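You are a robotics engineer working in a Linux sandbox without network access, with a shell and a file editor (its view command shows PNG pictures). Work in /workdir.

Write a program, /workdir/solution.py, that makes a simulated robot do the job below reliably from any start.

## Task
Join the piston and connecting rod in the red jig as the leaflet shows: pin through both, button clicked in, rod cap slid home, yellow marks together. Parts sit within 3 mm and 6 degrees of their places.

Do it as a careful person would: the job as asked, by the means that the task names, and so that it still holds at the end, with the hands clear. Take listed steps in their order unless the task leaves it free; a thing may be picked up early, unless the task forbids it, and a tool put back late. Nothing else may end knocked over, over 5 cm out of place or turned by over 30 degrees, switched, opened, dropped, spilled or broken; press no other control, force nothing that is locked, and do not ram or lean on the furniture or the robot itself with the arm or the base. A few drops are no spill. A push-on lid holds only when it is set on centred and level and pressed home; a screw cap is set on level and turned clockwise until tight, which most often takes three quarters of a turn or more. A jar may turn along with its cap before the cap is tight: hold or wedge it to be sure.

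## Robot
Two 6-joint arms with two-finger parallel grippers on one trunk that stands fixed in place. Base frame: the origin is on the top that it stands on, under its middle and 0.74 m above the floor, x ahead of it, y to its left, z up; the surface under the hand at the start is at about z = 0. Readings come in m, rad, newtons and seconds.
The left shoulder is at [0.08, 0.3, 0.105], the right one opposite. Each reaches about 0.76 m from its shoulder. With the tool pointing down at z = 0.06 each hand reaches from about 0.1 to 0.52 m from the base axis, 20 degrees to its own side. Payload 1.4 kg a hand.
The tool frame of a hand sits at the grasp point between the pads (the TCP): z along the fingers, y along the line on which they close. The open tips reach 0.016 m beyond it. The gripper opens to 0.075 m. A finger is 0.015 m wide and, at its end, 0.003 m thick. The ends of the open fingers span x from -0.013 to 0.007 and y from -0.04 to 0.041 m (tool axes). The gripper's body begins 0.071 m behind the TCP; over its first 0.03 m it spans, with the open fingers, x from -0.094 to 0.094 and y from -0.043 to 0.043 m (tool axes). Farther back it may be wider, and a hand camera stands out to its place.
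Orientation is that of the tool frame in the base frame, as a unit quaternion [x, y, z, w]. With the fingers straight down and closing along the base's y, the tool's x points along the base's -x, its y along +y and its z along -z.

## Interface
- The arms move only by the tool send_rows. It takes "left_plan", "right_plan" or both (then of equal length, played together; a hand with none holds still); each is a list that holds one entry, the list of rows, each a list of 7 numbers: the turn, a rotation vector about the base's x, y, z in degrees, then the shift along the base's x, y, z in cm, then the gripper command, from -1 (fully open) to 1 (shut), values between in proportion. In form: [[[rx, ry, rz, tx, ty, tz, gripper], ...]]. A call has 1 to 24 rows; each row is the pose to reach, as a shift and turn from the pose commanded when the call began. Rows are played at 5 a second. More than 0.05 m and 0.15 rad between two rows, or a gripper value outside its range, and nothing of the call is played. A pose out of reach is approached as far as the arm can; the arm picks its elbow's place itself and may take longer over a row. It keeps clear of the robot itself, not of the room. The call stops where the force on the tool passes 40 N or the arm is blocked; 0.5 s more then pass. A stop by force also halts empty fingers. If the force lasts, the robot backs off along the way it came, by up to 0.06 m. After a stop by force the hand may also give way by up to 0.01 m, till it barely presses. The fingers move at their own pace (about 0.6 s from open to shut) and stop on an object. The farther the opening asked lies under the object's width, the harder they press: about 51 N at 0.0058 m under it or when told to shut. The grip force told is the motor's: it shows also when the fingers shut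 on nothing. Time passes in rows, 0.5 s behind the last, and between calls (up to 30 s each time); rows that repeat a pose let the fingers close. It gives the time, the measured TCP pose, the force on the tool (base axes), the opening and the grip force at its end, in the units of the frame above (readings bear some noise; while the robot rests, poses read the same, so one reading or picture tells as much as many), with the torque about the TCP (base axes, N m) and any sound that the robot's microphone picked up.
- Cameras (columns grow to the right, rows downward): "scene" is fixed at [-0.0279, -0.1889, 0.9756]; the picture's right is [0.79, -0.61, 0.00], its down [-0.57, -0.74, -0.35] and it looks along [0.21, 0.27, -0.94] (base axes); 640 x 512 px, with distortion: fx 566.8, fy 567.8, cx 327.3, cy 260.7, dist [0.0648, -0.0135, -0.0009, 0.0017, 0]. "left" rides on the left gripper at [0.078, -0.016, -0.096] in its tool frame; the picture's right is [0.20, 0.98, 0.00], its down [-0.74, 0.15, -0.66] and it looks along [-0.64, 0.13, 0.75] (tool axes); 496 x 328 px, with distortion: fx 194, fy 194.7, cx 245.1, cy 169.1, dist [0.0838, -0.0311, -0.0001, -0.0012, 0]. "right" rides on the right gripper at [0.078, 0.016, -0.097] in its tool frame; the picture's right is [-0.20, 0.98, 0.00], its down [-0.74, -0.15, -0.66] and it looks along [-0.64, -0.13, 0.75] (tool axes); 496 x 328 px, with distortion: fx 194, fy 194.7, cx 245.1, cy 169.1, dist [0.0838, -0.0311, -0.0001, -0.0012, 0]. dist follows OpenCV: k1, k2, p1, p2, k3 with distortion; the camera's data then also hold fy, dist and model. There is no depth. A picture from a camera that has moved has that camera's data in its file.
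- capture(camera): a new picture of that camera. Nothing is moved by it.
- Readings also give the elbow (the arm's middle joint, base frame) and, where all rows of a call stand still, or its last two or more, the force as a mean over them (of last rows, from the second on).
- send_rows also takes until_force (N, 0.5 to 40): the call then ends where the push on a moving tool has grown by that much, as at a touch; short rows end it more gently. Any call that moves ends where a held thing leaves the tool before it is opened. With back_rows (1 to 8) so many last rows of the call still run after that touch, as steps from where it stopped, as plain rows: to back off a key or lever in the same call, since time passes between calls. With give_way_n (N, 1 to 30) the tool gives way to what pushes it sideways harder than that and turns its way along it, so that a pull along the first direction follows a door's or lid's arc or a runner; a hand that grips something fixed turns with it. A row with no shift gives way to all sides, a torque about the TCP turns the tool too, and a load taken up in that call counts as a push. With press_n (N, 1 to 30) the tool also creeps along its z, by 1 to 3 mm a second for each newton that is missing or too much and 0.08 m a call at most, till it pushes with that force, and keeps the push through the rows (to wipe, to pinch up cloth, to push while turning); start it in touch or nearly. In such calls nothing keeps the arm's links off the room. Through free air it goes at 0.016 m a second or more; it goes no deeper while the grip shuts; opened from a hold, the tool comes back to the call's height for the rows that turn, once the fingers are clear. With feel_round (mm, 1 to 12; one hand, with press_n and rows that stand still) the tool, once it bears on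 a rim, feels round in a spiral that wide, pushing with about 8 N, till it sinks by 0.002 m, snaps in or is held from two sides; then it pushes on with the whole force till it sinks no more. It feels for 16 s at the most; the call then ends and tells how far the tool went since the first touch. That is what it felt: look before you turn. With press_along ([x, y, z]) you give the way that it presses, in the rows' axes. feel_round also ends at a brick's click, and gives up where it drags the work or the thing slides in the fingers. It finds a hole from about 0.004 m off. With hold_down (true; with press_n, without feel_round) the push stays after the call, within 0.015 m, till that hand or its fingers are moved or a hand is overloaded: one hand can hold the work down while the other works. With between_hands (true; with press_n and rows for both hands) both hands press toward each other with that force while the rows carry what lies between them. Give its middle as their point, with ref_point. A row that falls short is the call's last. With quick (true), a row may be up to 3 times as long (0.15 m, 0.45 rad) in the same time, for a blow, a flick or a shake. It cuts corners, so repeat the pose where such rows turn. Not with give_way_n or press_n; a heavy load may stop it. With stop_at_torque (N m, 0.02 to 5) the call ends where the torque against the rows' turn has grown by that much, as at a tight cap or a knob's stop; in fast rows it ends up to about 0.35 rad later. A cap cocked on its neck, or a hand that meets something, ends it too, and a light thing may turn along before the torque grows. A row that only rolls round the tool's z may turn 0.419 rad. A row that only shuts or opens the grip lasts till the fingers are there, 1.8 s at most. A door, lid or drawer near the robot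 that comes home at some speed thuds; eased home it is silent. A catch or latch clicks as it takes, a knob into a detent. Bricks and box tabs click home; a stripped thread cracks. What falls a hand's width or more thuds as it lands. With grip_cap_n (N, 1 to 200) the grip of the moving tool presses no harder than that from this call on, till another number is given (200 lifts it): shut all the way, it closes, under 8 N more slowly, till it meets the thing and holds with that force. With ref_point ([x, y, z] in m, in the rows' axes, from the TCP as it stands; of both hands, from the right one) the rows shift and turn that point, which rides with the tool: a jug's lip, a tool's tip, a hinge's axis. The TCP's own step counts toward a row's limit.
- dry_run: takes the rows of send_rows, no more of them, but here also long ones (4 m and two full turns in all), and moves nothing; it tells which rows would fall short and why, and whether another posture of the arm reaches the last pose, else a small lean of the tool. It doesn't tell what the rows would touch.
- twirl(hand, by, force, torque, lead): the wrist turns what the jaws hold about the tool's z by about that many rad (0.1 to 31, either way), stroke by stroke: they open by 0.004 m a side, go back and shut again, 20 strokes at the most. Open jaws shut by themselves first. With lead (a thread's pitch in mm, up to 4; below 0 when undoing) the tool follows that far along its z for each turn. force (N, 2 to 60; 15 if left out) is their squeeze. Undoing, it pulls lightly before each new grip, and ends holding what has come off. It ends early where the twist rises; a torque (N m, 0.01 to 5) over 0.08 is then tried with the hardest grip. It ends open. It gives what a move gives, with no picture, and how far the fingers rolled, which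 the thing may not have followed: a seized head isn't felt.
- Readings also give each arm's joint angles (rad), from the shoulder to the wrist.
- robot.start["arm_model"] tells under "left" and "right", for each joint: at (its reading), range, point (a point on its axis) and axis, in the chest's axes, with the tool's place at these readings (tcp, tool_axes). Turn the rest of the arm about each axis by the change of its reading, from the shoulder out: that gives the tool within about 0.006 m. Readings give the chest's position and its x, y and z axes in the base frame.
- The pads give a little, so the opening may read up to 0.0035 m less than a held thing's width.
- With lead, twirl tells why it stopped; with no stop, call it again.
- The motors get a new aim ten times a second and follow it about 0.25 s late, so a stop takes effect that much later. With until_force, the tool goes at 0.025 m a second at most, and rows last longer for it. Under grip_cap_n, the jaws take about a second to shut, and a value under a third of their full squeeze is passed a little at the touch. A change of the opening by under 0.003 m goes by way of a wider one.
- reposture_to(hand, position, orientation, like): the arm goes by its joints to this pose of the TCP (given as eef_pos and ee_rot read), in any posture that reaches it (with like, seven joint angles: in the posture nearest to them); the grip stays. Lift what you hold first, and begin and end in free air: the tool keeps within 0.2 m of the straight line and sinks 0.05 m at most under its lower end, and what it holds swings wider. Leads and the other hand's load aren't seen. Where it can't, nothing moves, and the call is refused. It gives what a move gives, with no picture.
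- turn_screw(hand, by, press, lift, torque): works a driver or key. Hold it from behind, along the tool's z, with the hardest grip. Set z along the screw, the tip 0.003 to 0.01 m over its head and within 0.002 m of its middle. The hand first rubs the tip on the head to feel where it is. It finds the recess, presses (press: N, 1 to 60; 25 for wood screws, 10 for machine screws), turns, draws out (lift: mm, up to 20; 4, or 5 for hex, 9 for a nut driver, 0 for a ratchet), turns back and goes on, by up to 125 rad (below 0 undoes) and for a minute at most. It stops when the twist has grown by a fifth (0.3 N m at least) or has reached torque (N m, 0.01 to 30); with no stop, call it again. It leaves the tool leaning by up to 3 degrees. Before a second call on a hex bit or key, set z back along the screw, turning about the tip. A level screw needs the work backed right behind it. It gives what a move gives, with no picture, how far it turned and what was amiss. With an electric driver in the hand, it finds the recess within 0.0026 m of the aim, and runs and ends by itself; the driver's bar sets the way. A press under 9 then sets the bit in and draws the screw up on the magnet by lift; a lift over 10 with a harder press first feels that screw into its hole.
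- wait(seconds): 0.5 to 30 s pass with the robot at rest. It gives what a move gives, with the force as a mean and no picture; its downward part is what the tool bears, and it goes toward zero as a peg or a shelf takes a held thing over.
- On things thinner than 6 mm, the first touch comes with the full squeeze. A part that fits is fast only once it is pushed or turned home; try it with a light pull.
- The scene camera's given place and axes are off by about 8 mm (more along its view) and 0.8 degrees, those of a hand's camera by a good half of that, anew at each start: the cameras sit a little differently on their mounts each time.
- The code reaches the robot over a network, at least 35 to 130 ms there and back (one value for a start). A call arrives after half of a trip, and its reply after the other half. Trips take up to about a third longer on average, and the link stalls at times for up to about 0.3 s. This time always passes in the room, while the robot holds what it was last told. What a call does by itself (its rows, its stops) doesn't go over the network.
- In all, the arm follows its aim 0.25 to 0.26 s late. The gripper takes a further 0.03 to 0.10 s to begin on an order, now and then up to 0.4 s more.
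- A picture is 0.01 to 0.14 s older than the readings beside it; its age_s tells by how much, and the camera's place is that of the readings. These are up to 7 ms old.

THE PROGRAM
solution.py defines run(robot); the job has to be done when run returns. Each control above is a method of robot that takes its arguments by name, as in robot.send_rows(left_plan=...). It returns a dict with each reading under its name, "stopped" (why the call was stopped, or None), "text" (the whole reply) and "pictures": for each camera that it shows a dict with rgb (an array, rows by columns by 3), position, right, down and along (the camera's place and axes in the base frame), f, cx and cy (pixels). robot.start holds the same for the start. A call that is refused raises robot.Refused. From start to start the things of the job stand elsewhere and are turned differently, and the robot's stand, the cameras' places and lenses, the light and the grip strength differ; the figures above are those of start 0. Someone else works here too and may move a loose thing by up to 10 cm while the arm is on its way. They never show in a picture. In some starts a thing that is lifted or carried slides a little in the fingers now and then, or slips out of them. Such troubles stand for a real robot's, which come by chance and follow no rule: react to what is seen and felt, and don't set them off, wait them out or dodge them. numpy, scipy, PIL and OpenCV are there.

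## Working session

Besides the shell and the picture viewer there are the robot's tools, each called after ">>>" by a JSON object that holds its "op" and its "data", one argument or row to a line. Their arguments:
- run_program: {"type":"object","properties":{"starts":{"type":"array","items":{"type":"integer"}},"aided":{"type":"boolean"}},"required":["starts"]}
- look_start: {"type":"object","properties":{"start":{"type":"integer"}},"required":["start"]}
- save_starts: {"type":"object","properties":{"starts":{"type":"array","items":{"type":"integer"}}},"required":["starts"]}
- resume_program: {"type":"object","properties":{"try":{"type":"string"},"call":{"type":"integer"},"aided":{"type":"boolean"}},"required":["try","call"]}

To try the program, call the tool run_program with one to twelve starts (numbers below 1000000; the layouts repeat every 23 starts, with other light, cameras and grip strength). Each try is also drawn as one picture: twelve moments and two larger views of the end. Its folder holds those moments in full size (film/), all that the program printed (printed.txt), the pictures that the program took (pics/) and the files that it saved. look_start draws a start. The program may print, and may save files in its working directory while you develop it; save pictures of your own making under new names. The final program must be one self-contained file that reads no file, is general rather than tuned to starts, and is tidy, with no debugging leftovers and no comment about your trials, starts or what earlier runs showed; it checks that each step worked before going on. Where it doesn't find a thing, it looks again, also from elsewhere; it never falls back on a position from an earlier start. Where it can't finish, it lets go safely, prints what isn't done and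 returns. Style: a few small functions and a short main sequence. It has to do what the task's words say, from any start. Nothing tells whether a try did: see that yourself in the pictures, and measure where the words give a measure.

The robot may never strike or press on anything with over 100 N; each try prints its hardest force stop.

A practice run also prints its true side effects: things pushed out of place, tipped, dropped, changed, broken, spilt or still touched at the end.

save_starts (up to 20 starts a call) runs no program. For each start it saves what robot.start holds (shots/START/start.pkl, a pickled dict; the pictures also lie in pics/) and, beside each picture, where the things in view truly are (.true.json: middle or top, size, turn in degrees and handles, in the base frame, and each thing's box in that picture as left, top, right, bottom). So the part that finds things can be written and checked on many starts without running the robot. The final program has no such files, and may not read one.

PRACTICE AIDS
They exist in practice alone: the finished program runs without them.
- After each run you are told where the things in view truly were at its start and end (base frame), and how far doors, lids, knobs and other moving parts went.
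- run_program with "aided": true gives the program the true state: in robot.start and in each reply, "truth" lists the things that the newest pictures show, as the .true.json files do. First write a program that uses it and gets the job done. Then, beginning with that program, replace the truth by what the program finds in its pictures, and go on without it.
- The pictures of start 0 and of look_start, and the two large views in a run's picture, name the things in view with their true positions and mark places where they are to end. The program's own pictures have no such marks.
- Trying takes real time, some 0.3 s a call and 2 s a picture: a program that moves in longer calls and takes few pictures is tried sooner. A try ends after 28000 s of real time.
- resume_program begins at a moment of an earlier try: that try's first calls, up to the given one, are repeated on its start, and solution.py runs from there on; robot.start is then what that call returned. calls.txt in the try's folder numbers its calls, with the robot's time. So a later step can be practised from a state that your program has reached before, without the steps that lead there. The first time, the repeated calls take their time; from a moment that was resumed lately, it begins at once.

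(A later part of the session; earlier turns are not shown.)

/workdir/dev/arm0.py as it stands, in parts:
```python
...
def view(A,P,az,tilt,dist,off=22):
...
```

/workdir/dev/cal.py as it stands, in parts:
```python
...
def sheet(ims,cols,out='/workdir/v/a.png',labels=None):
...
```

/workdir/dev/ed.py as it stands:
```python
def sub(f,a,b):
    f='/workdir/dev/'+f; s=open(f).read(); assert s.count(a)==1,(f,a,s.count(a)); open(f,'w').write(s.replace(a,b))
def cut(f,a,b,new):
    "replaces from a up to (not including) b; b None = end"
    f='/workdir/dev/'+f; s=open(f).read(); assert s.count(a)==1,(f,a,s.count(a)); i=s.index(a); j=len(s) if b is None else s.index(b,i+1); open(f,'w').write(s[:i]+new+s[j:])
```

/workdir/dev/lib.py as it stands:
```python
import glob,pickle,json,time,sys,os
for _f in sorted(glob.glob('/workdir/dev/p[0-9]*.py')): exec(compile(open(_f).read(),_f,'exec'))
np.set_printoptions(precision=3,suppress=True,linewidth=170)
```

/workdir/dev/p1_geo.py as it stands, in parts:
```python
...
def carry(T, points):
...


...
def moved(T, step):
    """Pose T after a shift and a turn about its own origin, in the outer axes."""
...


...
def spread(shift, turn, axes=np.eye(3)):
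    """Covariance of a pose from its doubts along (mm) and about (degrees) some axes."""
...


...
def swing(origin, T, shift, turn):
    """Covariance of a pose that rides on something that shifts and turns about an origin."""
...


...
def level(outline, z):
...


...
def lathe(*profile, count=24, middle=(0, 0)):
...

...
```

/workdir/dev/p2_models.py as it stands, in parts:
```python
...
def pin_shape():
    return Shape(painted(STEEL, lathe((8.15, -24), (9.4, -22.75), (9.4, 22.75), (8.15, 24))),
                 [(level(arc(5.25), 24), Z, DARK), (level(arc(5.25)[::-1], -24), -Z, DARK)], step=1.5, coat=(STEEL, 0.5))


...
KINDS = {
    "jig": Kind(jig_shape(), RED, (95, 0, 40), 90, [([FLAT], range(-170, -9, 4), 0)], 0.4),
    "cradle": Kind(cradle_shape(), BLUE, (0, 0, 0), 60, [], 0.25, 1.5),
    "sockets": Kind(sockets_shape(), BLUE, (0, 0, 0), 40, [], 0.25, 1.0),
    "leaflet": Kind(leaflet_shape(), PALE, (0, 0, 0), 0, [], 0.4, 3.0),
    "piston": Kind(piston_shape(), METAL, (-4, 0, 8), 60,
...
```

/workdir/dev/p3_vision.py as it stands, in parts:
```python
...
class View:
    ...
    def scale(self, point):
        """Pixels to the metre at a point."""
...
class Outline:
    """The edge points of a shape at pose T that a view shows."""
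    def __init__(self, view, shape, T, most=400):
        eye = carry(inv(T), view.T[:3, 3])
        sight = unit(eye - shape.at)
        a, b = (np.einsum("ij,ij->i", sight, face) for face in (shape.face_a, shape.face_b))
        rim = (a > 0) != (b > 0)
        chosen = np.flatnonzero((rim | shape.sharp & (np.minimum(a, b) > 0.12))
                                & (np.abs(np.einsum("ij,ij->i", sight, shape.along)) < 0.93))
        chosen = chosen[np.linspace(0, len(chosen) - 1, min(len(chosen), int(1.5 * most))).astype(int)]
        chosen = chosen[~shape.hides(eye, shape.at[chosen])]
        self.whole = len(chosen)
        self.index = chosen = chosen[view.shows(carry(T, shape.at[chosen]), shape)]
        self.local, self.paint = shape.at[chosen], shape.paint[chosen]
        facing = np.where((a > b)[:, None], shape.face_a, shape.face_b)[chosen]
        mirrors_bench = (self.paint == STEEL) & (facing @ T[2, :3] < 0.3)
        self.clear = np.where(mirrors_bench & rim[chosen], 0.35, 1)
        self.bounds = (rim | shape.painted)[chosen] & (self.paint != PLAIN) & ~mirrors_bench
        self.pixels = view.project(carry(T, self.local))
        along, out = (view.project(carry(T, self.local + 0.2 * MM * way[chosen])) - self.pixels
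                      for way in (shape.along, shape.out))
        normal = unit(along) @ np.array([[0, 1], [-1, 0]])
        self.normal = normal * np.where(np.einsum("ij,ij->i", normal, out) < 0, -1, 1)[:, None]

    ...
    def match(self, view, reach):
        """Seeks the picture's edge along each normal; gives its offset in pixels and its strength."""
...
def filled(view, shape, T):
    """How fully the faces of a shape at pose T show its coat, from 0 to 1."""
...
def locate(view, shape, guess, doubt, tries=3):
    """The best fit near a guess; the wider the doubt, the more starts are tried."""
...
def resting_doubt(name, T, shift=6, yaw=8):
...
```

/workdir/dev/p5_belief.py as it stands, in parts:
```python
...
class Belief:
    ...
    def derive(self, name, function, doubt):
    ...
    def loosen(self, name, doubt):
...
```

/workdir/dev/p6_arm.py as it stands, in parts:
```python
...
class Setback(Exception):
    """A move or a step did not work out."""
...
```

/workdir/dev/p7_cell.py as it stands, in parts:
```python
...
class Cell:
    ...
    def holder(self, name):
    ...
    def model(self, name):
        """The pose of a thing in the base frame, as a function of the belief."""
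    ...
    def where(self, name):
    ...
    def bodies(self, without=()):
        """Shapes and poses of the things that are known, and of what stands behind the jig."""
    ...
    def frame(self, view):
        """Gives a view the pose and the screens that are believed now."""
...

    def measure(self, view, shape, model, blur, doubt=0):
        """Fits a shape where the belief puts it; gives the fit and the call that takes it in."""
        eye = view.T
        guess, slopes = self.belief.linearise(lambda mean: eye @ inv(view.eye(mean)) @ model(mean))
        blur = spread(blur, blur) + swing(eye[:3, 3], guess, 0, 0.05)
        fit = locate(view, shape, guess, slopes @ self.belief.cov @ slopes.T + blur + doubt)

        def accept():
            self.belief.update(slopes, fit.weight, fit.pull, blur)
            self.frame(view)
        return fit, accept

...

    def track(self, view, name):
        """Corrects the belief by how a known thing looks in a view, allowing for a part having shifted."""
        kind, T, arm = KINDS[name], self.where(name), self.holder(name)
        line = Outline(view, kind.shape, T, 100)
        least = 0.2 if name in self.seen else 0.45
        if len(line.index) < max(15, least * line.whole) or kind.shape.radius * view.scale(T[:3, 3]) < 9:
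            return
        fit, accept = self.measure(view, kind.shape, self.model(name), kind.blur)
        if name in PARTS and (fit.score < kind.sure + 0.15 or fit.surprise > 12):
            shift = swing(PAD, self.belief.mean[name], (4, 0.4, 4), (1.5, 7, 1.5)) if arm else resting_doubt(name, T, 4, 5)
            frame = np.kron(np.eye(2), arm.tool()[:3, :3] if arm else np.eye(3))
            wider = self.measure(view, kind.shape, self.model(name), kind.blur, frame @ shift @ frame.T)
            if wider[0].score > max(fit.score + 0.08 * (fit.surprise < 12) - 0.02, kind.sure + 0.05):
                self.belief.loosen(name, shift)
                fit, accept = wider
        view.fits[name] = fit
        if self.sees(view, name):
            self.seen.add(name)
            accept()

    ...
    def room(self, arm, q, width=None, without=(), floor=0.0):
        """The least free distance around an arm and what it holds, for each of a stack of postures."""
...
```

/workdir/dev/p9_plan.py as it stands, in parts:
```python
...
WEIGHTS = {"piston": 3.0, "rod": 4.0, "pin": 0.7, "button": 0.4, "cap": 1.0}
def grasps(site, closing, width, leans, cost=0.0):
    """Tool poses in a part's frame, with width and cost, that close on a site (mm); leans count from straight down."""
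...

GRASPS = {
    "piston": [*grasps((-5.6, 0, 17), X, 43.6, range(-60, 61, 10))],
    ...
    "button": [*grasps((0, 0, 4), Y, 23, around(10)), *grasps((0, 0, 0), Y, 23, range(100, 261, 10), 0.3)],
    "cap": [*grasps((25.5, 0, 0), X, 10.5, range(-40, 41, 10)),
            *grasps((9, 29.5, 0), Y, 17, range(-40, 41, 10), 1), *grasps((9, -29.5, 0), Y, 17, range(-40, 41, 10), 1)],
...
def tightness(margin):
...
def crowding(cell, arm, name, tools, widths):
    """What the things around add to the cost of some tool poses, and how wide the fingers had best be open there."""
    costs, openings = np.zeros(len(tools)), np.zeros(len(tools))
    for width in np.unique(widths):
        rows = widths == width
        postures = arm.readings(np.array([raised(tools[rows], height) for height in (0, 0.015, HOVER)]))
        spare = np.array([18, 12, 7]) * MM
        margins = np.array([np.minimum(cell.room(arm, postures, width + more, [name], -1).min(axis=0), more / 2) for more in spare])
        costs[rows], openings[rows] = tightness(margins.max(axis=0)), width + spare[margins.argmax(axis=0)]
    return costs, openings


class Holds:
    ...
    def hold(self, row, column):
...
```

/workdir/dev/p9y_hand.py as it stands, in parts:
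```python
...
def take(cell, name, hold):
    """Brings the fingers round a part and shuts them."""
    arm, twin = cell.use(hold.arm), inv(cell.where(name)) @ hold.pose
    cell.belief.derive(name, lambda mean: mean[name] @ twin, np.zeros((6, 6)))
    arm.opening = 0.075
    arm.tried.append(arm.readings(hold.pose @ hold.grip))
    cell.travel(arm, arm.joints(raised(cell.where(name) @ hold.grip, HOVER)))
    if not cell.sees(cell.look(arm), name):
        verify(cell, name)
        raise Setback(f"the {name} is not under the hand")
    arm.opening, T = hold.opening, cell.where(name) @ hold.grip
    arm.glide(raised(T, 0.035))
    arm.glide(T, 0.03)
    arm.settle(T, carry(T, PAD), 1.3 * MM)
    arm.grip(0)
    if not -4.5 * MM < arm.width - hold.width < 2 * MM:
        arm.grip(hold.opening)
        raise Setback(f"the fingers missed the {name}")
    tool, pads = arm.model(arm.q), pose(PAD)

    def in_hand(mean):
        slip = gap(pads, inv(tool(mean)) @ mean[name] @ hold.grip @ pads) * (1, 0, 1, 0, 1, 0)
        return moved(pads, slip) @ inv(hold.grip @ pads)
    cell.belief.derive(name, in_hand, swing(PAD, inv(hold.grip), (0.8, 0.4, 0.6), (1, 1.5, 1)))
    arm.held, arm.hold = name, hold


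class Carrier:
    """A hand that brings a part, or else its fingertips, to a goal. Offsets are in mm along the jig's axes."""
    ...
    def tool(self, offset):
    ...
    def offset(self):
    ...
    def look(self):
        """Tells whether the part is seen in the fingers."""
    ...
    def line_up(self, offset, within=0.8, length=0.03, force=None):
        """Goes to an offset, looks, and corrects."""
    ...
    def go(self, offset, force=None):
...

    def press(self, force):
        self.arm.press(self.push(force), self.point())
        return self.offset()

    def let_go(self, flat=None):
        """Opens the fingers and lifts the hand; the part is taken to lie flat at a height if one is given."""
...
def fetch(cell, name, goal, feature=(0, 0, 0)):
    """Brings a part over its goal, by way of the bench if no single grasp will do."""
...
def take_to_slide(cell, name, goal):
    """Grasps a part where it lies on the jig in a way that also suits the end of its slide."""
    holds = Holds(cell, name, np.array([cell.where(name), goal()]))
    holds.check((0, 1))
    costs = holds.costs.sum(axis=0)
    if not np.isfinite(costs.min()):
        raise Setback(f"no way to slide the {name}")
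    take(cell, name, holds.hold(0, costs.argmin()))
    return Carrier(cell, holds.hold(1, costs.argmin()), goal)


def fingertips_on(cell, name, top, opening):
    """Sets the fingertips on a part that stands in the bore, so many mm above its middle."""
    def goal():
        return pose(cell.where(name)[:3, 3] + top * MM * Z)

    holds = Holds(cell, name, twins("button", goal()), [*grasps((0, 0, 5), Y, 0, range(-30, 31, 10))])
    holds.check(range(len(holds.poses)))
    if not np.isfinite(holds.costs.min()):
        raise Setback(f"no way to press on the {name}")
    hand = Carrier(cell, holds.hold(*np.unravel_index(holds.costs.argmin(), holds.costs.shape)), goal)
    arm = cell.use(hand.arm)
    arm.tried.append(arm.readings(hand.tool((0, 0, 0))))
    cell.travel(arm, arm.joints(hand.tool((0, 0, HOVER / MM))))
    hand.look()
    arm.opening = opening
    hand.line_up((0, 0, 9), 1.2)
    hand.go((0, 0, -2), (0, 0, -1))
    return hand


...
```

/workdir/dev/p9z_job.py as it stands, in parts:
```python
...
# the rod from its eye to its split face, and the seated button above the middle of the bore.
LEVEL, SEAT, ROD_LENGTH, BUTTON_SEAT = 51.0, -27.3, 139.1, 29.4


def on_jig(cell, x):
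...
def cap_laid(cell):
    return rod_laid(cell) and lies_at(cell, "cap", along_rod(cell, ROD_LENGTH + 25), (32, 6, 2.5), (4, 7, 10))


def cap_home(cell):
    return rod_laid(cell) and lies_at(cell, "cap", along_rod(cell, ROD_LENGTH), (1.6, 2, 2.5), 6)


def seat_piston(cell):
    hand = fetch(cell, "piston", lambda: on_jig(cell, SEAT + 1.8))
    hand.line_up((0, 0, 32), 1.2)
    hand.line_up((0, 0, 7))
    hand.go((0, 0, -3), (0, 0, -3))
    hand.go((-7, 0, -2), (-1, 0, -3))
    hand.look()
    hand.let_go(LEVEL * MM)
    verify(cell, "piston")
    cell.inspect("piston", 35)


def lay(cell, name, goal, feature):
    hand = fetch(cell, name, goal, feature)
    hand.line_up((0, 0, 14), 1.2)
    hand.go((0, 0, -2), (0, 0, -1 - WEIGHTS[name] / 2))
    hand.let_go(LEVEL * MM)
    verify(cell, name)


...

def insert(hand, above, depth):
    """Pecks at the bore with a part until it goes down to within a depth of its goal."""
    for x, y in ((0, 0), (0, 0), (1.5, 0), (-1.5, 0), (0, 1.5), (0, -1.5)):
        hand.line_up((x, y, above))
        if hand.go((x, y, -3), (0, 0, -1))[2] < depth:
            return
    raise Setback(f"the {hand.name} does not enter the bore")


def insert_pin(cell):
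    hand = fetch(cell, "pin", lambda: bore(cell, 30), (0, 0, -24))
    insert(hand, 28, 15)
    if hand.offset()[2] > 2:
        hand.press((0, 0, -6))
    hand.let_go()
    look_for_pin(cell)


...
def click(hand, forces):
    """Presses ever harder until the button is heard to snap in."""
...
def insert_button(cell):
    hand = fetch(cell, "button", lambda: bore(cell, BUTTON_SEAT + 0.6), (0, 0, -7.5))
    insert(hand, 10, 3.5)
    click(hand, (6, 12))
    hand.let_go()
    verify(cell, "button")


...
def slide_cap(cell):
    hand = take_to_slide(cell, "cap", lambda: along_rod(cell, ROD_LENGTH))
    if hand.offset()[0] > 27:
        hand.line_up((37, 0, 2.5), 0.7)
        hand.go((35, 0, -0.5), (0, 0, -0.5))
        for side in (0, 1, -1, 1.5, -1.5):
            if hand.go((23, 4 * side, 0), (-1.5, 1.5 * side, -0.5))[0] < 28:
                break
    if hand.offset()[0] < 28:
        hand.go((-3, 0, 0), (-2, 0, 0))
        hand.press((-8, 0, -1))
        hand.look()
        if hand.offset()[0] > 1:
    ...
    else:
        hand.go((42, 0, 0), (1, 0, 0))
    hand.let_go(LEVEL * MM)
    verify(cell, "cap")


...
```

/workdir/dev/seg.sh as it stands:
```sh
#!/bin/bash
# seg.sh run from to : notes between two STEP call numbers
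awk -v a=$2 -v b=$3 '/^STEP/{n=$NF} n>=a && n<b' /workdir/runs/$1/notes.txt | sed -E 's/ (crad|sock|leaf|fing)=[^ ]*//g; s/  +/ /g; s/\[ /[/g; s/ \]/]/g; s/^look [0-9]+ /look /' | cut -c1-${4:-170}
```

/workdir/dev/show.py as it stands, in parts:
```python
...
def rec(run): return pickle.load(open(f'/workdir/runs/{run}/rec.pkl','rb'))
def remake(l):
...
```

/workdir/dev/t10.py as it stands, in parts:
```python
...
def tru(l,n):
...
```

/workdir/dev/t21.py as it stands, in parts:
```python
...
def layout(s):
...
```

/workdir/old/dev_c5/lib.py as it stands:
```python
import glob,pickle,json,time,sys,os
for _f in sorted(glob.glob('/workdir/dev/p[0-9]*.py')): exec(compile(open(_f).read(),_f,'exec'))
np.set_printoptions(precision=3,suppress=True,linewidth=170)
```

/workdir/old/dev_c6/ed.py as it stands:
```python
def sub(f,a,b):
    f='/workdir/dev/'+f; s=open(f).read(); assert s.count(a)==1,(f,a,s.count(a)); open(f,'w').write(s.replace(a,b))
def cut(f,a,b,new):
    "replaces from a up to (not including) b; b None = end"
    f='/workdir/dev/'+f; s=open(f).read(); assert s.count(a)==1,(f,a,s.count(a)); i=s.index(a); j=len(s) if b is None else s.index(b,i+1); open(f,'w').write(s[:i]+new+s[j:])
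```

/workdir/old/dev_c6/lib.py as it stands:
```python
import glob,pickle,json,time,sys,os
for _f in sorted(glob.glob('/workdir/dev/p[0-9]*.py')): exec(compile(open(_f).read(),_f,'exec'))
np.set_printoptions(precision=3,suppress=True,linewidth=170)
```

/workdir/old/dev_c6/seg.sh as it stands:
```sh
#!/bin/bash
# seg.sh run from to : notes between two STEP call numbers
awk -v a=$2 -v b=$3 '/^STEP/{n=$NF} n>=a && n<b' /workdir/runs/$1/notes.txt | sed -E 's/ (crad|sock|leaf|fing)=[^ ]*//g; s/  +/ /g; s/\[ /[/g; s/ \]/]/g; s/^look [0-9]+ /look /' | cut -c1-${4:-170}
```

View /workdir/v/a.png

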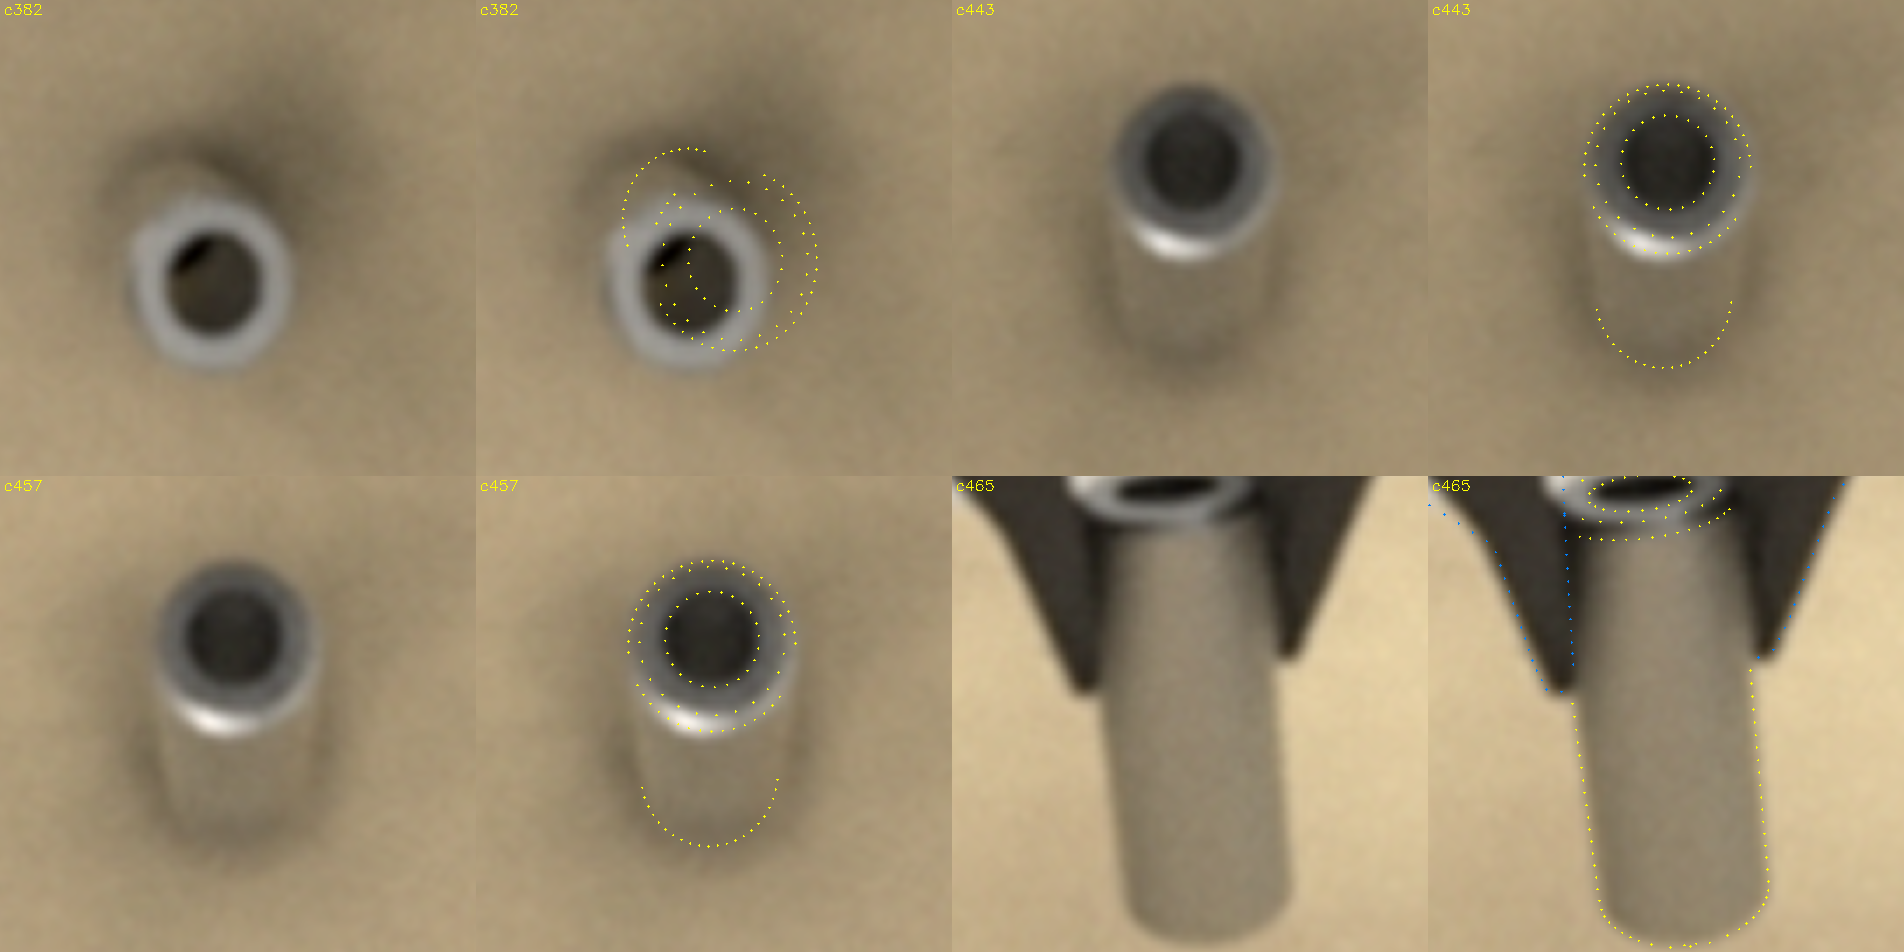

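```bash
cd /workdir/dev; export OMP_NUM_THREADS=1; python - <<'EOF'
from ed import *
sub('p2_models.py','lathe((8.15, -24), (9.4, -22.75), (9.4, 22.75), (8.15, 24))','lathe((7.2, -24), (9.4, -22.9), (9.4, 22.9), (7.2, 24))')
EOF
python t31.py pin 3 018_start0 018_start3 018_start6 & python t31.py pin 3 018_start11 018_start12 018_start14; wait
```

```text
018_start11 bench 2 [0.7  0.72 0.74 0.78] held 3 [0.8  0.81 0.82 0.84] false 155 [(0.41, 245, 0), (0.41, 171, 1), (0.38, 17, 1), (0.35, 32, 1), (0.33, 63, 1)]
018_start0 bench 12 [0.43 0.5  0.54 0.59] held 4 [0.54 0.56 0.57 0.58] false 182 [(0.56, 18, 1), (0.42, 18, 1), (0.41, 244, 1), (0.37, 40, 1), (0.33, 202, 1)]
018_start12 bench 2 [0.67 0.67 0.68 0.69] held 3 [0.4  0.52 0.63 0.8 ] false 169 [(0.44, 61, 0), (0.39, 25, 1), (0.35, 18, 1), (0.31, 278, 0), (0.31, 101, 1)]
018_start3 bench 2 [0.49 0.55 0.6  0.71] held 3 [0.7  0.75 0.81 0.86] false 153 [(0.45, 10, 1), (0.41, 270, 1), (0.39, 174, 1), (0.39, 23, 1), (0.38, 109, 0)]
018_start14 bench 8 [0.62 0.64 0.65 0.73] held 3 [0.67 0.7  0.73 0.74] false 172 [(0.35, 28, 1), (0.32, 318, 1), (0.32, 279, 0), (0.31, 34, 1), (0.3, 170, 0)]
018_start6 bench 9 [0.35 0.43 0.46 0.54] held 3 [0.61 0.63 0.64 0.7 ] false 418 [(0.41, 423, 0), (0.4, 470, 1), (0.37, 574, 0), (0.36, 432, 0), (0.36, 321, 0)]
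```

```bash
cd /workdir/dev; export OMP_NUM_THREADS=1; python - <<'EOF'
from ed import *
sub('p2_models.py','lathe((7.2, -24), (9.4, -22.9), (9.4, 22.9), (7.2, 24))','lathe((8.15, -24), (9.4, -22.75), (9.4, 22.75), (8.15, 24))')
from t10 import *
n='pin';k=KINDS[n]
for run in ('018_start6','018_start0','018_start3','018_start12'):
    R=rec(run)
    for l in R['looks']:
        t=tru(l,n); T=l['things'].get(n)
        if l['cam']!='scene' and T is not None and t and t['centre'][2]<.045 and np.linalg.norm(carry(T,k.shape.middle)-t['centre'])<.018:
            v=remake(l); f=locate(v,k.shape,T,spread(2,2))
            if f.shown<.5 or v.scale(T[:3,3])<700: continue
            line=Outline(v,k.shape,f.T); off,st=line.match(v,1.5); r=np.hypot(*line.local[:,:2].T)*1000; z=line.local[:,2]*1000*np.sign(f.T[2,2])
            o=f"{run[9:]} c{l['call']} s{f.score:.2f} fill{filled(v,k.shape,f.T):.2f} "
            for nm,m in (('hole',r<6),('top',(r>6)&(z>23.5)),('cham',(z>22)&(z<23.5)),('side',abs(z)<22),('foot',z<-22)):
                if m.any(): o+=f"{nm} n{m.sum()} b{line.bounds[m].mean():.1f} st{st[m].mean():.2f} o{off[m].mean():+.1f}/{off[m].std():.1f} | "
            print(o)
EOF
```

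```text
6 c380 s0.44 fill0.86 hole n24 b1.0 st0.99 o-0.3/0.4 | top n22 b0.3 st0.43 o-0.7/1.1 | cham n36 b0.4 st0.75 o+0.3/0.5 | side n60 b0.0 st0.61 o-0.1/0.5 | foot n22 b0.0 st0.44 o-0.7/1.1 | 
6 c382 s0.49 fill1.00 hole n24 b1.0 st0.98 o-0.0/0.1 | top n24 b0.0 st0.70 o+0.1/0.7 | cham n30 b1.0 st0.77 o-1.1/0.4 | foot n18 b0.0 st0.40 o-0.1/0.7 | 
6 c385 s0.48 fill1.00 hole n24 b1.0 st0.99 o-0.3/0.3 | top n20 b0.1 st0.51 o-0.4/1.0 | cham n40 b0.5 st0.57 o-0.0/0.8 | side n60 b0.0 st0.56 o-0.1/0.5 | foot n22 b0.0 st0.42 o-0.2/1.1 | 
6 c443 s0.56 fill1.00 hole n24 b1.0 st0.81 o+0.1/0.2 | top n24 b0.0 st0.88 o+0.3/0.4 | cham n44 b0.6 st0.77 o-0.1/0.8 | foot n20 b0.0 st0.29 o-0.1/0.6 | 
6 c445 s0.50 fill1.00 hole n24 b1.0 st0.41 o-0.6/0.6 | top n22 b0.3 st0.94 o+0.3/0.3 | cham n36 b0.4 st0.74 o+0.2/0.6 | side n60 b0.0 st0.30 o+0.1/0.5 | foot n22 b0.0 st0.28 o-0.5/0.9 | 
6 c448 s0.51 fill0.88 hole n24 b1.0 st0.92 o-0.0/0.1 | top n24 b0.0 st0.75 o+0.3/0.6 | cham n44 b0.6 st0.66 o-0.0/0.6 | foot n22 b0.0 st0.49 o-0.2/0.7 | 
6 c450 s0.41 fill1.00 hole n24 b1.0 st0.99 o-0.4/0.4 | top n22 b0.0 st0.65 o-0.2/1.1 | cham n44 b0.5 st0.59 o-0.2/0.8 | side n60 b0.0 st0.22 o-0.4/0.9 | foot n24 b0.0 st0.69 o-0.0/0.2 | 
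6 c457 s0.61 fill1.00 hole n24 b1.0 st0.94 o+0.1/0.2 | top n24 b0.0 st0.87 o+0.4/0.4 | cham n42 b0.6 st0.78 o-0.0/0.7 | foot n22 b0.0 st0.25 o-0.1/0.6 | 
6 c459 s0.53 fill1.00 hole n24 b1.0 st0.99 o-0.3/0.2 | top n21 b0.3 st0.45 o-0.5/1.1 | cham n38 b0.4 st0.67 o+0.3/0.4 | side n60 b0.0 st0.64 o+0.0/0.4 | foot n22 b0.0 st0.35 o-0.3/0.9 | 
0 c141 s0.54 fill1.00 hole n24 b1.0 st0.98 o-0.2/0.4 | top n20 b0.2 st0.47 o-0.7/1.1 | cham n38 b0.5 st0.71 o-0.1/0.7 | side n60 b0.0 st0.61 o-0.4/0.4 | foot n24 b0.0 st0.45 o-0.3/0.8 | 
0 c169 s0.54 fill1.00 hole n24 b1.0 st0.97 o-0.3/0.1 | top n24 b0.0 st0.74 o+0.3/0.5 | cham n44 b0.6 st0.72 o-0.0/0.5 | side n57 b0.0 st0.43 o-0.3/0.8 | foot n22 b0.0 st0.29 o-0.2/0.9 | 
0 c171 s0.48 fill1.00 hole n24 b1.0 st0.98 o-0.3/0.3 | top n20 b0.1 st0.48 o-0.2/1.1 | cham n42 b0.5 st0.62 o-0.1/0.5 | side n60 b0.0 st0.27 o-0.4/0.5 | foot n22 b0.0 st0.38 o+0.0/0.6 | 
0 c173 s0.54 fill1.00 hole n24 b1.0 st0.90 o-0.2/0.1 | top n24 b0.0 st0.85 o+0.3/0.6 | cham n44 b0.6 st0.74 o-0.1/0.6 | side n42 b0.0 st0.24 o-0.6/0.9 | foot n22 b0.0 st0.19 o-0.2/1.1 | 
0 c177 s0.64 fill1.00 hole n24 b1.0 st1.00 o-0.4/0.2 | top n20 b0.0 st0.97 o+0.1/0.2 | cham n46 b0.6 st0.70 o-0.4/0.9 | side n60 b0.0 st0.77 o-0.2/0.3 | foot n22 b0.0 st0.56 o-0.3/0.8 | 
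0 c180 s0.62 fill1.00 hole n24 b1.0 st0.99 o-0.1/0.1 | top n24 b0.0 st0.95 o+0.2/0.1 | cham n30 b1.0 st0.79 o-0.5/1.0 | foot n18 b0.0 st0.39 o-0.2/0.8 | 
0 c185 s0.44 fill1.00 hole n24 b1.0 st0.99 o-0.5/0.3 | top n19 b0.1 st0.60 o+0.0/0.9 | cham n44 b0.5 st0.52 o-0.3/0.8 | side n60 b0.0 st0.43 o-0.6/0.6 | foot n22 b0.0 st0.35 o-0.4/1.0 | 
0 c187 s0.49 fill1.00 hole n24 b1.0 st0.98 o-0.4/0.4 | top n24 b0.0 st0.68 o+0.1/1.1 | cham n44 b0.6 st0.75 o+0.0/0.5 | side n51 b0.0 st0.33 o-0.2/0.8 | foot n22 b0.0 st0.70 o-0.0/0.2 | 
0 c189 s0.45 fill1.00 hole n24 b1.0 st0.99 o-0.6/0.2 | top n21 b0.2 st0.62 o+0.0/0.7 | cham n36 b0.4 st0.55 o-0.2/0.8 | side n60 b0.0 st0.62 o-0.4/0.5 | foot n24 b0.0 st0.36 o-0.4/0.9 | 
0 c200 s0.49 fill1.00 hole n24 b1.0 st0.99 o-0.0/0.1 | top n24 b0.0 st0.47 o+0.2/0.7 | cham n44 b0.6 st0.50 o-0.3/0.7 | side n6 b0.0 st0.45 o-0.2/0.2 | foot n22 b0.0 st0.55 o+0.4/0.9 | 
0 c202 s0.64 fill1.00 hole n24 b1.0 st1.00 o-0.3/0.2 | top n21 b0.2 st0.98 o+0.1/0.2 | cham n39 b0.5 st0.64 o-0.3/1.1 | side n60 b0.0 st0.86 o-0.1/0.2 | foot n22 b0.0 st0.59 o-0.3/0.8 | 
0 c207 s0.62 fill1.00 hole n24 b1.0 st0.98 o-0.2/0.3 | top n19 b0.0 st0.91 o+0.4/0.3 | cham n46 b0.6 st0.84 o-0.1/0.5 | side n60 b0.0 st0.34 o-0.2/0.7 | foot n22 b0.0 st0.44 o+0.0/0.6 | 
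3 c178 s0.73 fill1.00 hole n24 b1.0 st1.00 o+0.0/0.0 | top n24 b0.0 st0.93 o+0.0/0.1 | cham n30 b1.0 st0.62 o-0.2/0.8 | foot n18 b0.0 st0.57 o-0.1/0.3 | 
3 c180 s0.69 fill1.00 hole n24 b1.0 st1.00 o+0.0/0.1 | top n19 b0.0 st0.72 o+0.1/0.4 | cham n46 b0.6 st0.77 o+0.0/0.4 | side n60 b0.0 st0.67 o-0.2/0.5 | foot n22 b0.0 st0.59 o-0.1/0.6 | 
12 c185 s0.80 fill1.00 hole n24 b1.0 st1.00 o+0.0/0.1 | top n24 b0.0 st0.97 o+0.2/0.1 | cham n30 b1.0 st0.84 o+0.1/0.6 | foot n18 b0.0 st0.68 o-0.2/0.6 | 
12 c188 s0.73 fill1.00 hole n24 b1.0 st1.00 o+0.0/0.1 | top n21 b0.2 st0.89 o+0.2/0.4 | cham n40 b0.5 st0.70 o-0.1/0.6 | side n60 b0.0 st0.84 o-0.2/0.4 | foot n22 b0.0 st0.63 o+0.0/0.7 | 
```

```bash
cd /workdir/dev; export OMP_NUM_THREADS=1; python - <<'EOF'
from ed import *
sub('p2_models.py','[(level(arc(5.25), 24), Z, DARK), (level(arc(5.25)[::-1], -24), -Z, DARK)], step=1.5','[(level(arc(5.1, count=60)[::way], 24 * way), way * Z, DARK) for way in (1, -1)], step=1.5')
sub('p3_vision.py','np.where(mirrors_bench & rim[chosen], 0.35, 1)','np.where(mirrors_bench & rim[chosen], 0.35, 1)')
EOF
python t31.py pin 3 018_start0 018_start3 018_start6 & python t31.py pin 3 018_start11 018_start12 018_start14; wait
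```

```text
018_start11 bench 2 [0.8  0.82 0.83 0.87] held 3 [0.79 0.81 0.84 0.86] false 156 [(0.37, 32, 1), (0.36, 171, 1), (0.35, 63, 1), (0.34, 245, 0), (0.34, 23, 1)]
018_start0 bench 12 [0.54 0.59 0.63 0.74] held 4 [0.44 0.57 0.64 0.68] false 185 [(0.49, 18, 1), (0.36, 18, 1), (0.33, 202, 0), (0.31, 40, 0), (0.3, 216, 1)]
018_start12 bench 2 [0.79 0.81 0.83 0.87] held 3 [0.39 0.49 0.58 0.91] false 185 [(0.38, 61, 0), (0.35, 25, 0), (0.34, 278, 0), (0.34, 179, 1), (0.32, 188, 1)]
018_start3 bench 2 [0.76 0.76 0.77 0.78] held 3 [0.86 0.87 0.88 0.88] false 157 [(0.44, 190, 1), (0.4, 174, 1), (0.4, 10, 1), (0.36, 23, 1), (0.33, 17, 1)]
018_start14 bench 7 [0.62 0.64 0.68 0.77] held 3 [0.7  0.74 0.77 0.79] false 174 [(0.38, 318, 1), (0.33, 34, 1), (0.32, 28, 1), (0.31, 154, 0), (0.3, 34, 0)]
018_start6 bench 9 [0.46 0.52 0.6  0.67] held 3 [0.64 0.67 0.69 0.7 ] false 420 [(0.51, 470, 1), (0.36, 763, 1), (0.35, 251, 0), (0.34, 470, 0), (0.33, 585, 1)]
```

```bash
cd /workdir/dev; export OMP_NUM_THREADS=1; ./seg.sh 018_start12 180 215 130 | head -40
```

```text
STEP insert_pin call 181
look right c185 cap=0.51/1.0/1 butt=0.82/1.0/0 pin=0.73/1.0/1
take pin right lean 30 open 37 c185 pin [0.305 -0.178 0.023] tilt 0 | true off [1. 3. -1.] tilt 0
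look right c188 jig=0.67/0.7/0 rod=0.50/0.7/2 cap=0.59/1.0/2 butt=0.74/1.0/0 pin=0.71/1.0/1 pist=0.54/0.7/1
 width 17.9 in hand [0.2 0. -0.7 0. -6.7 0.]
look right c196 jig=0.77/0.4/1 rod=0.51/0.3/1 cap=0.59/1.0/4 butt=0.72/1.0/0 pin=0.82/0.7/0 pist=0.54/0.4/0
look right c199 pin=0.38/0.7/0 pist=0.61/0.8/1
 arrive() c199 at [3.4 -1.8 52.9] [-0.2 0.1 0.2] F[-3.6 -8.9 -4.6] w17.7 
 go((0,0,28),None) c200 at [-1.1 -1.6 30.9] [-0. 0.1 -0.1] F[3.5 7.5 2.9] w17.7 
look right c201 pin=0.67/0.8/1 pist=0.61/0.7/0
 line_up((0,0,28),) c205 at [0.6 1.1 24.8] [0.4 -0.4 -0.8] F[2.4 4.8 -0.9] w17.7 
 go((0,0,-3),(0,0,-1)) c206 at [1.5 0.9 7.8] [0.8 0.5 -0.4] F[2.4 6.4 6.8] w17.7 
 press((0,0,-6),) c208 at [1.9 0.9 7.4] [0.9 0.4 -0.5] F[1.6 3.9 1.2] w17.7 
 let_go() c210 at [0. 0. 0.] [-0. -0. 0.] F[-3.2 -8.3 -6.4] w36.7 
look right c212 pist=0.56/0.9/1
look right c215 jig=0.71/0.5/2 rod=0.64/0.6/1 butt=0.74/0.6/0 pist=0.60/1.0/0
look right c217 jig=0.67/0.5/2 rod=0.60/0.6/2 butt=0.80/0.7/0 pist=0.54/0.9/0
after c217: piston [-28. -0.2 51.8] [-0.6 0.1 -0.2] rod [-27.1 -0.1 51.4] [-0.2 0.1 0.2] pin [-28. -0.2 51.8] [-0.6 0.1 -0.2] rod[
```

```bash
cd /workdir/dev; export OMP_NUM_THREADS=1; cat > /tmp/e2.py <<'EOF'
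import sys; sys.path.insert(0,'/workdir/dev')
from ed import *
# cap grasp
sub('p9_plan.py','''GRASPS = {''','''def centred(grip):
    """Shifts a grasp of the cap's arch so that both edges of the inner finger meet the hollow at once."""
    z = np.linspace(-10, 16, 27)
    edges = np.vstack([np.c_[np.interp(-z, -FINGER[:, 0], FINGER[:, k]), 0 * z, z] for k in (1, 2)])
    _, y, z = carry(grip, edges * MM).T
    return moved(grip, -Y * (y[z < 0.01].min() + y[z < 0.01].max()) / 2)


GRASPS = {''')
sub('p9_plan.py','''"cap": [*grasps((25.5, 0, 0), X, 10.5, range(-40, 41, 10)),''','''"cap": [*((centred(grip), *rest) for grip, *rest in grasps((25, 0, 0), X, 11.8, range(-40, 41, 10))),''')
cut('p9_plan.py','''        margins = np.array([np.minimum''','''    return costs, openings''','''        each = np.array([tightness(cell.room(arm, postures, width + more, [name], -1).min(axis=0)) for more in spare])
        each += np.array([[0], [0.3], [1.2]])
        costs[rows], openings[rows] = each.min(axis=0), width + spare[each.argmin(axis=0)]
''')
# slips
sub('p7_cell.py','''    def measure(self, view, shape, model, blur, doubt=0):''','''    def measure(self, view, shape, model, blur, doubt=0, tries=3):''')
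sub('p7_cell.py','''slopes.T + blur + doubt)''','''slopes.T + blur + doubt, tries)''')
cut('p7_cell.py','''        if name in PARTS and (fit.score''','''        view.fits[name] = fit''','''        frame, shifted = np.kron(np.eye(2), arm.tool()[:3, :3] if arm else np.eye(3)), 0
        for shift, tries in self.shifts(name):
            if fit.score < kind.sure + 0.15 or fit.surprise > 12:
                wider = self.measure(view, kind.shape, self.model(name), kind.blur, frame @ shift @ frame.T, tries)
                if wider[0].score > max(fit.score + 0.08 * (fit.surprise < 12) - 0.02, kind.sure + 0.05):
                    (fit, accept), shifted = wider, shift
        self.belief.loosen(name, shifted)
''')
sub('p7_cell.py','''    def track(self, view, name):''','''    def shifts(self, name):
        """How a thing may have shifted unseen, ever more widely, with the number of fits that it is worth."""
        T = self.belief.mean[name]
        if not self.holder(name):
            return [(resting_doubt(name, T, 4, 5), 3)] * (name in PARTS)
        slip = swing(PAD, T, (4, 0.4, 4), (1.5, 7, 1.5)) + spread(0, (0, 0, 6 * (name == "cap")), T)
        return [(slip, 3), (4 * slip, 10)]

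    def track(self, view, name):''')
sub('p9y_hand.py','''    cell.belief.derive(name, in_hand, swing(PAD, inv(hold.grip), (0.8, 0.4, 0.6), (1, 1.5, 1)))
    arm.held, arm.hold = name, hold''','''    cell.belief.derive(name, in_hand, swing(PAD, inv(hold.grip), (0.8, 0.4, 0.6), (1, 1.5, 1))
                       + spread(0, (0, 0, 4 * (name == "cap")), inv(hold.grip)))
    arm.held, arm.hold = name, hold''')
sub('p9y_hand.py','''    return Carrier(cell, holds.hold(1, costs.argmin()), goal)''','''    hand = Carrier(cell, holds.hold(1, costs.argmin()), goal)
    hand.look()
    return hand''')
sub('p9y_hand.py','''    def press(self, force):''','''    def lower(self, above, depth, spots, within=0.8):
        """Pecks at spots round the goal until the part goes down to within a depth of it."""
        for x, y in spots:
            self.line_up((x, y, above), within)
            if self.go((x, y, -4), (0, 0, 0))[2] < depth:
                return
        raise Setback(f"the {self.name} does not go down into its place")

    def press(self, force):''')
# job
cut('p9z_job.py','''def seat_piston(cell):''','''    hand.look()
    hand.let_go(LEVEL''','''def seat_piston(cell):
    hand = fetch(cell, "piston", lambda: on_jig(cell, SEAT))
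    hand.line_up((0, 0, 32), 1.2)
    hand.lower(13, 4, ((0, 0), (-1.2, 0), (1.2, 0), (-2.4, 0), (0, 0)))
    hand.go((-4, 0, -2), (-1, 0, -2))
''')
sub('p9z_job.py','''    hand.line_up((0, 0, 14), 1.2)
    hand.go((0, 0, -2), (0, 0, -1 - WEIGHTS[name] / 2))
''','''    hand.lower(12, 2.5, ((0, 0), (0, 0), (0, 2), (0, -2)), 1)
''')
cut('p9z_job.py','''def insert(hand, above, depth):''','''def insert_pin''','')
sub('p9z_job.py','insert(hand, 28, 15)','hand.lower(28, 15, PECKS)')
sub('p9z_job.py','insert(hand, 10, 3.5)\n    click(hand, (6, 12))','hand.lower(10, 3.5, PECKS)\n    click(hand, [7])')
sub('p9z_job.py','''139.1, 29.4
''','''139.1, 29.4
PECKS = ((0, 0), (0, 0), (1.5, 0), (-1.5, 0), (0, 1.5), (0, -1.5))
''')
sub('p9z_job.py','(32, 6, 2.5), (4, 7, 10))','(32, 6, 2.5), (3.2, 7, 10))')
sub('p9z_job.py','(1.6, 2, 2.5), 6)','(1, 2, 2.5), (6, 6, 1.7))')
cut('p9z_job.py','''        hand.line_up((37, 0, 2.5), 0.7)''','''    else:
        hand.go((42''','''        hand.line_up((37, 0, 3), 0.7, force=(0, 0, 1))
        hand.go((35, 0, -1), (0, 0, -0.5))
        for side in (0, 1, -1, 1, -1):
            if hand.go((23, 4 * side, -1), (-1.5, 1.5 * side, -1))[0] < 28:
                break
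    if hand.offset()[0] < 28:
        hand.go((-3, 0, 0), (-2, 0, 0))
        hand.press((-8, 0, -1))
        hand.press((-14, 0, -1))
        hand.look()
''')
EOF
python /tmp/e2.py; (python t21.py 1 13 & python t21.py 18 21; wait)
```

```text
1:  | pis L10/10 L10/10 (0s) | rod R10/10 (0s) | pin L40/50o12 L20/20 (2s) | but FAIL (0s) | cap R0/0 (0s)
18:  | pis FAIL (0s) | rod R10/10 (0s) | pin R30/30 (0s) | but R30/45 L40/50 (3s) | cap R0/0o12 (0s)
13:  | pis L20/20 (0s) | rod R0/0 (0s) | pin FAIL (1s) | but R10/10 (0s) | cap R0/0 (0s)
21:  | pis L50/50 (0s) | rod FAIL (0s) | pin L50/50 (1s) | but L50/50o12 (1s) | cap L10/10 R30/30 (1s)
```

```bash
cd /workdir/dev; export OMP_NUM_THREADS=1; cat > t32.py <<'EOF'
"t32 layouts : top view of the planner's world"
from t21 import *
ims=[]
for s in map(int,sys.argv[1:]):
    cell=layout(s); S=800; im=np.full((int(.8*S),int(1.2*S),3),235,np.uint8)
    px=lambda p:np.c_[(.6-p[:,1])*S,(.65-p[:,0])*S].astype(np.int32)
    for sh,T in cell.bodies():
        if sh is BACKDROP: continue
        P=carry(T,sh.at); P=P[P[:,2]<.3]
        if sh is FIXTURES: P=sh.points[sh.points[:,2]<.2]
        for p in px(P): cv2.circle(im,p.tolist(),1,(0,0,0),-1)
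    for y in(-.3,.3):
        for r in(.1,.2,.3,.4,.5): cv2.circle(im,px(np.array([[.06,y]]))[0].tolist(),int(r*S),(150,150,250),1)
    for n in PARTS:
        if n in cell.known: T=cell.where(n); cv2.putText(im,n,px(T[None,:3,3])[0].tolist(),0,.6,(200,0,0),1); print(s,n,T[:3,3].round(3),'z-axis',T[:3,2].round(2),'x',T[:3,0].round(2))
    ims.append(im)
sheet(ims,2,labels=sys.argv[1:])
EOF
python t32.py 1 13 18 21
```

```text
1 piston [0.383 0.229 0.038] z-axis [0. 0. 1.] x [-0.05  1.    0.  ]
1 rod [0.388 0.076 0.01 ] z-axis [0. 0. 1.] x [-0.05 -1.    0.  ]
1 pin [0.337 0.027 0.009] z-axis [0. 1. 0.] x [ 0.  0. -1.]
1 button [ 0.261 -0.326  0.012] z-axis [1.   0.02 0.  ] x [ 0.  0. -1.]
1 cap [ 0.321 -0.246  0.01 ] z-axis [0. 0. 1.] x [1. 0. 0.]
13 piston [ 0.144 -0.009  0.038] z-axis [0. 0. 1.] x [-1.   -0.09  0.  ]
13 rod [ 0.356 -0.04   0.01 ] z-axis [0. 0. 1.] x [ 0.29 -0.96  0.  ]
13 pin [ 0.195 -0.482  0.009] z-axis [ 0.02 -1.    0.  ] x [ 0. -0. -1.]
13 button [ 0.156 -0.513  0.008] z-axis [0. 0. 1.] x [ 0.78 -0.63  0.  ]
13 cap [ 0.418 -0.421  0.01 ] z-axis [0. 0. 1.] x [-0.99  0.14  0.  ]
18 piston [0.159 0.305 0.022] z-axis [1.   0.09 0.  ] x [ 0.  0. -1.]
18 rod [0.356 0.066 0.01 ] z-axis [0. 0. 1.] x [ 0.02 -1.    0.  ]
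18 pin [ 0.384 -0.228  0.024] z-axis [0. 0. 1.] x [-0.45 -0.89  0.  ]
18 button [ 0.187 -0.288  0.007] z-axis [ 0. -0. -1.] x [-0.34  0.94 -0.  ]
18 cap [ 0.172 -0.157  0.01 ] z-axis [0. 0. 1.] x [0.75 0.66 0.  ]
21 piston [0.38  0.43  0.038] z-axis [0. 0. 1.] x [-0.87 -0.5   0.  ]
21 rod [0.408 0.194 0.01 ] z-axis [0. 0. 1.] x [-0.57 -0.82  0.  ]
21 pin [ 0.155 -0.015  0.024] z-axis [0. 0. 1.] x [0.05 1.   0.  ]
21 button [0.177 0.158 0.008] z-axis [0. 0. 1.] x [0.87 0.5  0.  ]
21 cap [0.08  0.081 0.01 ] z-axis [0. 0. 1.] x [-0.57  0.82  0.  ]
```

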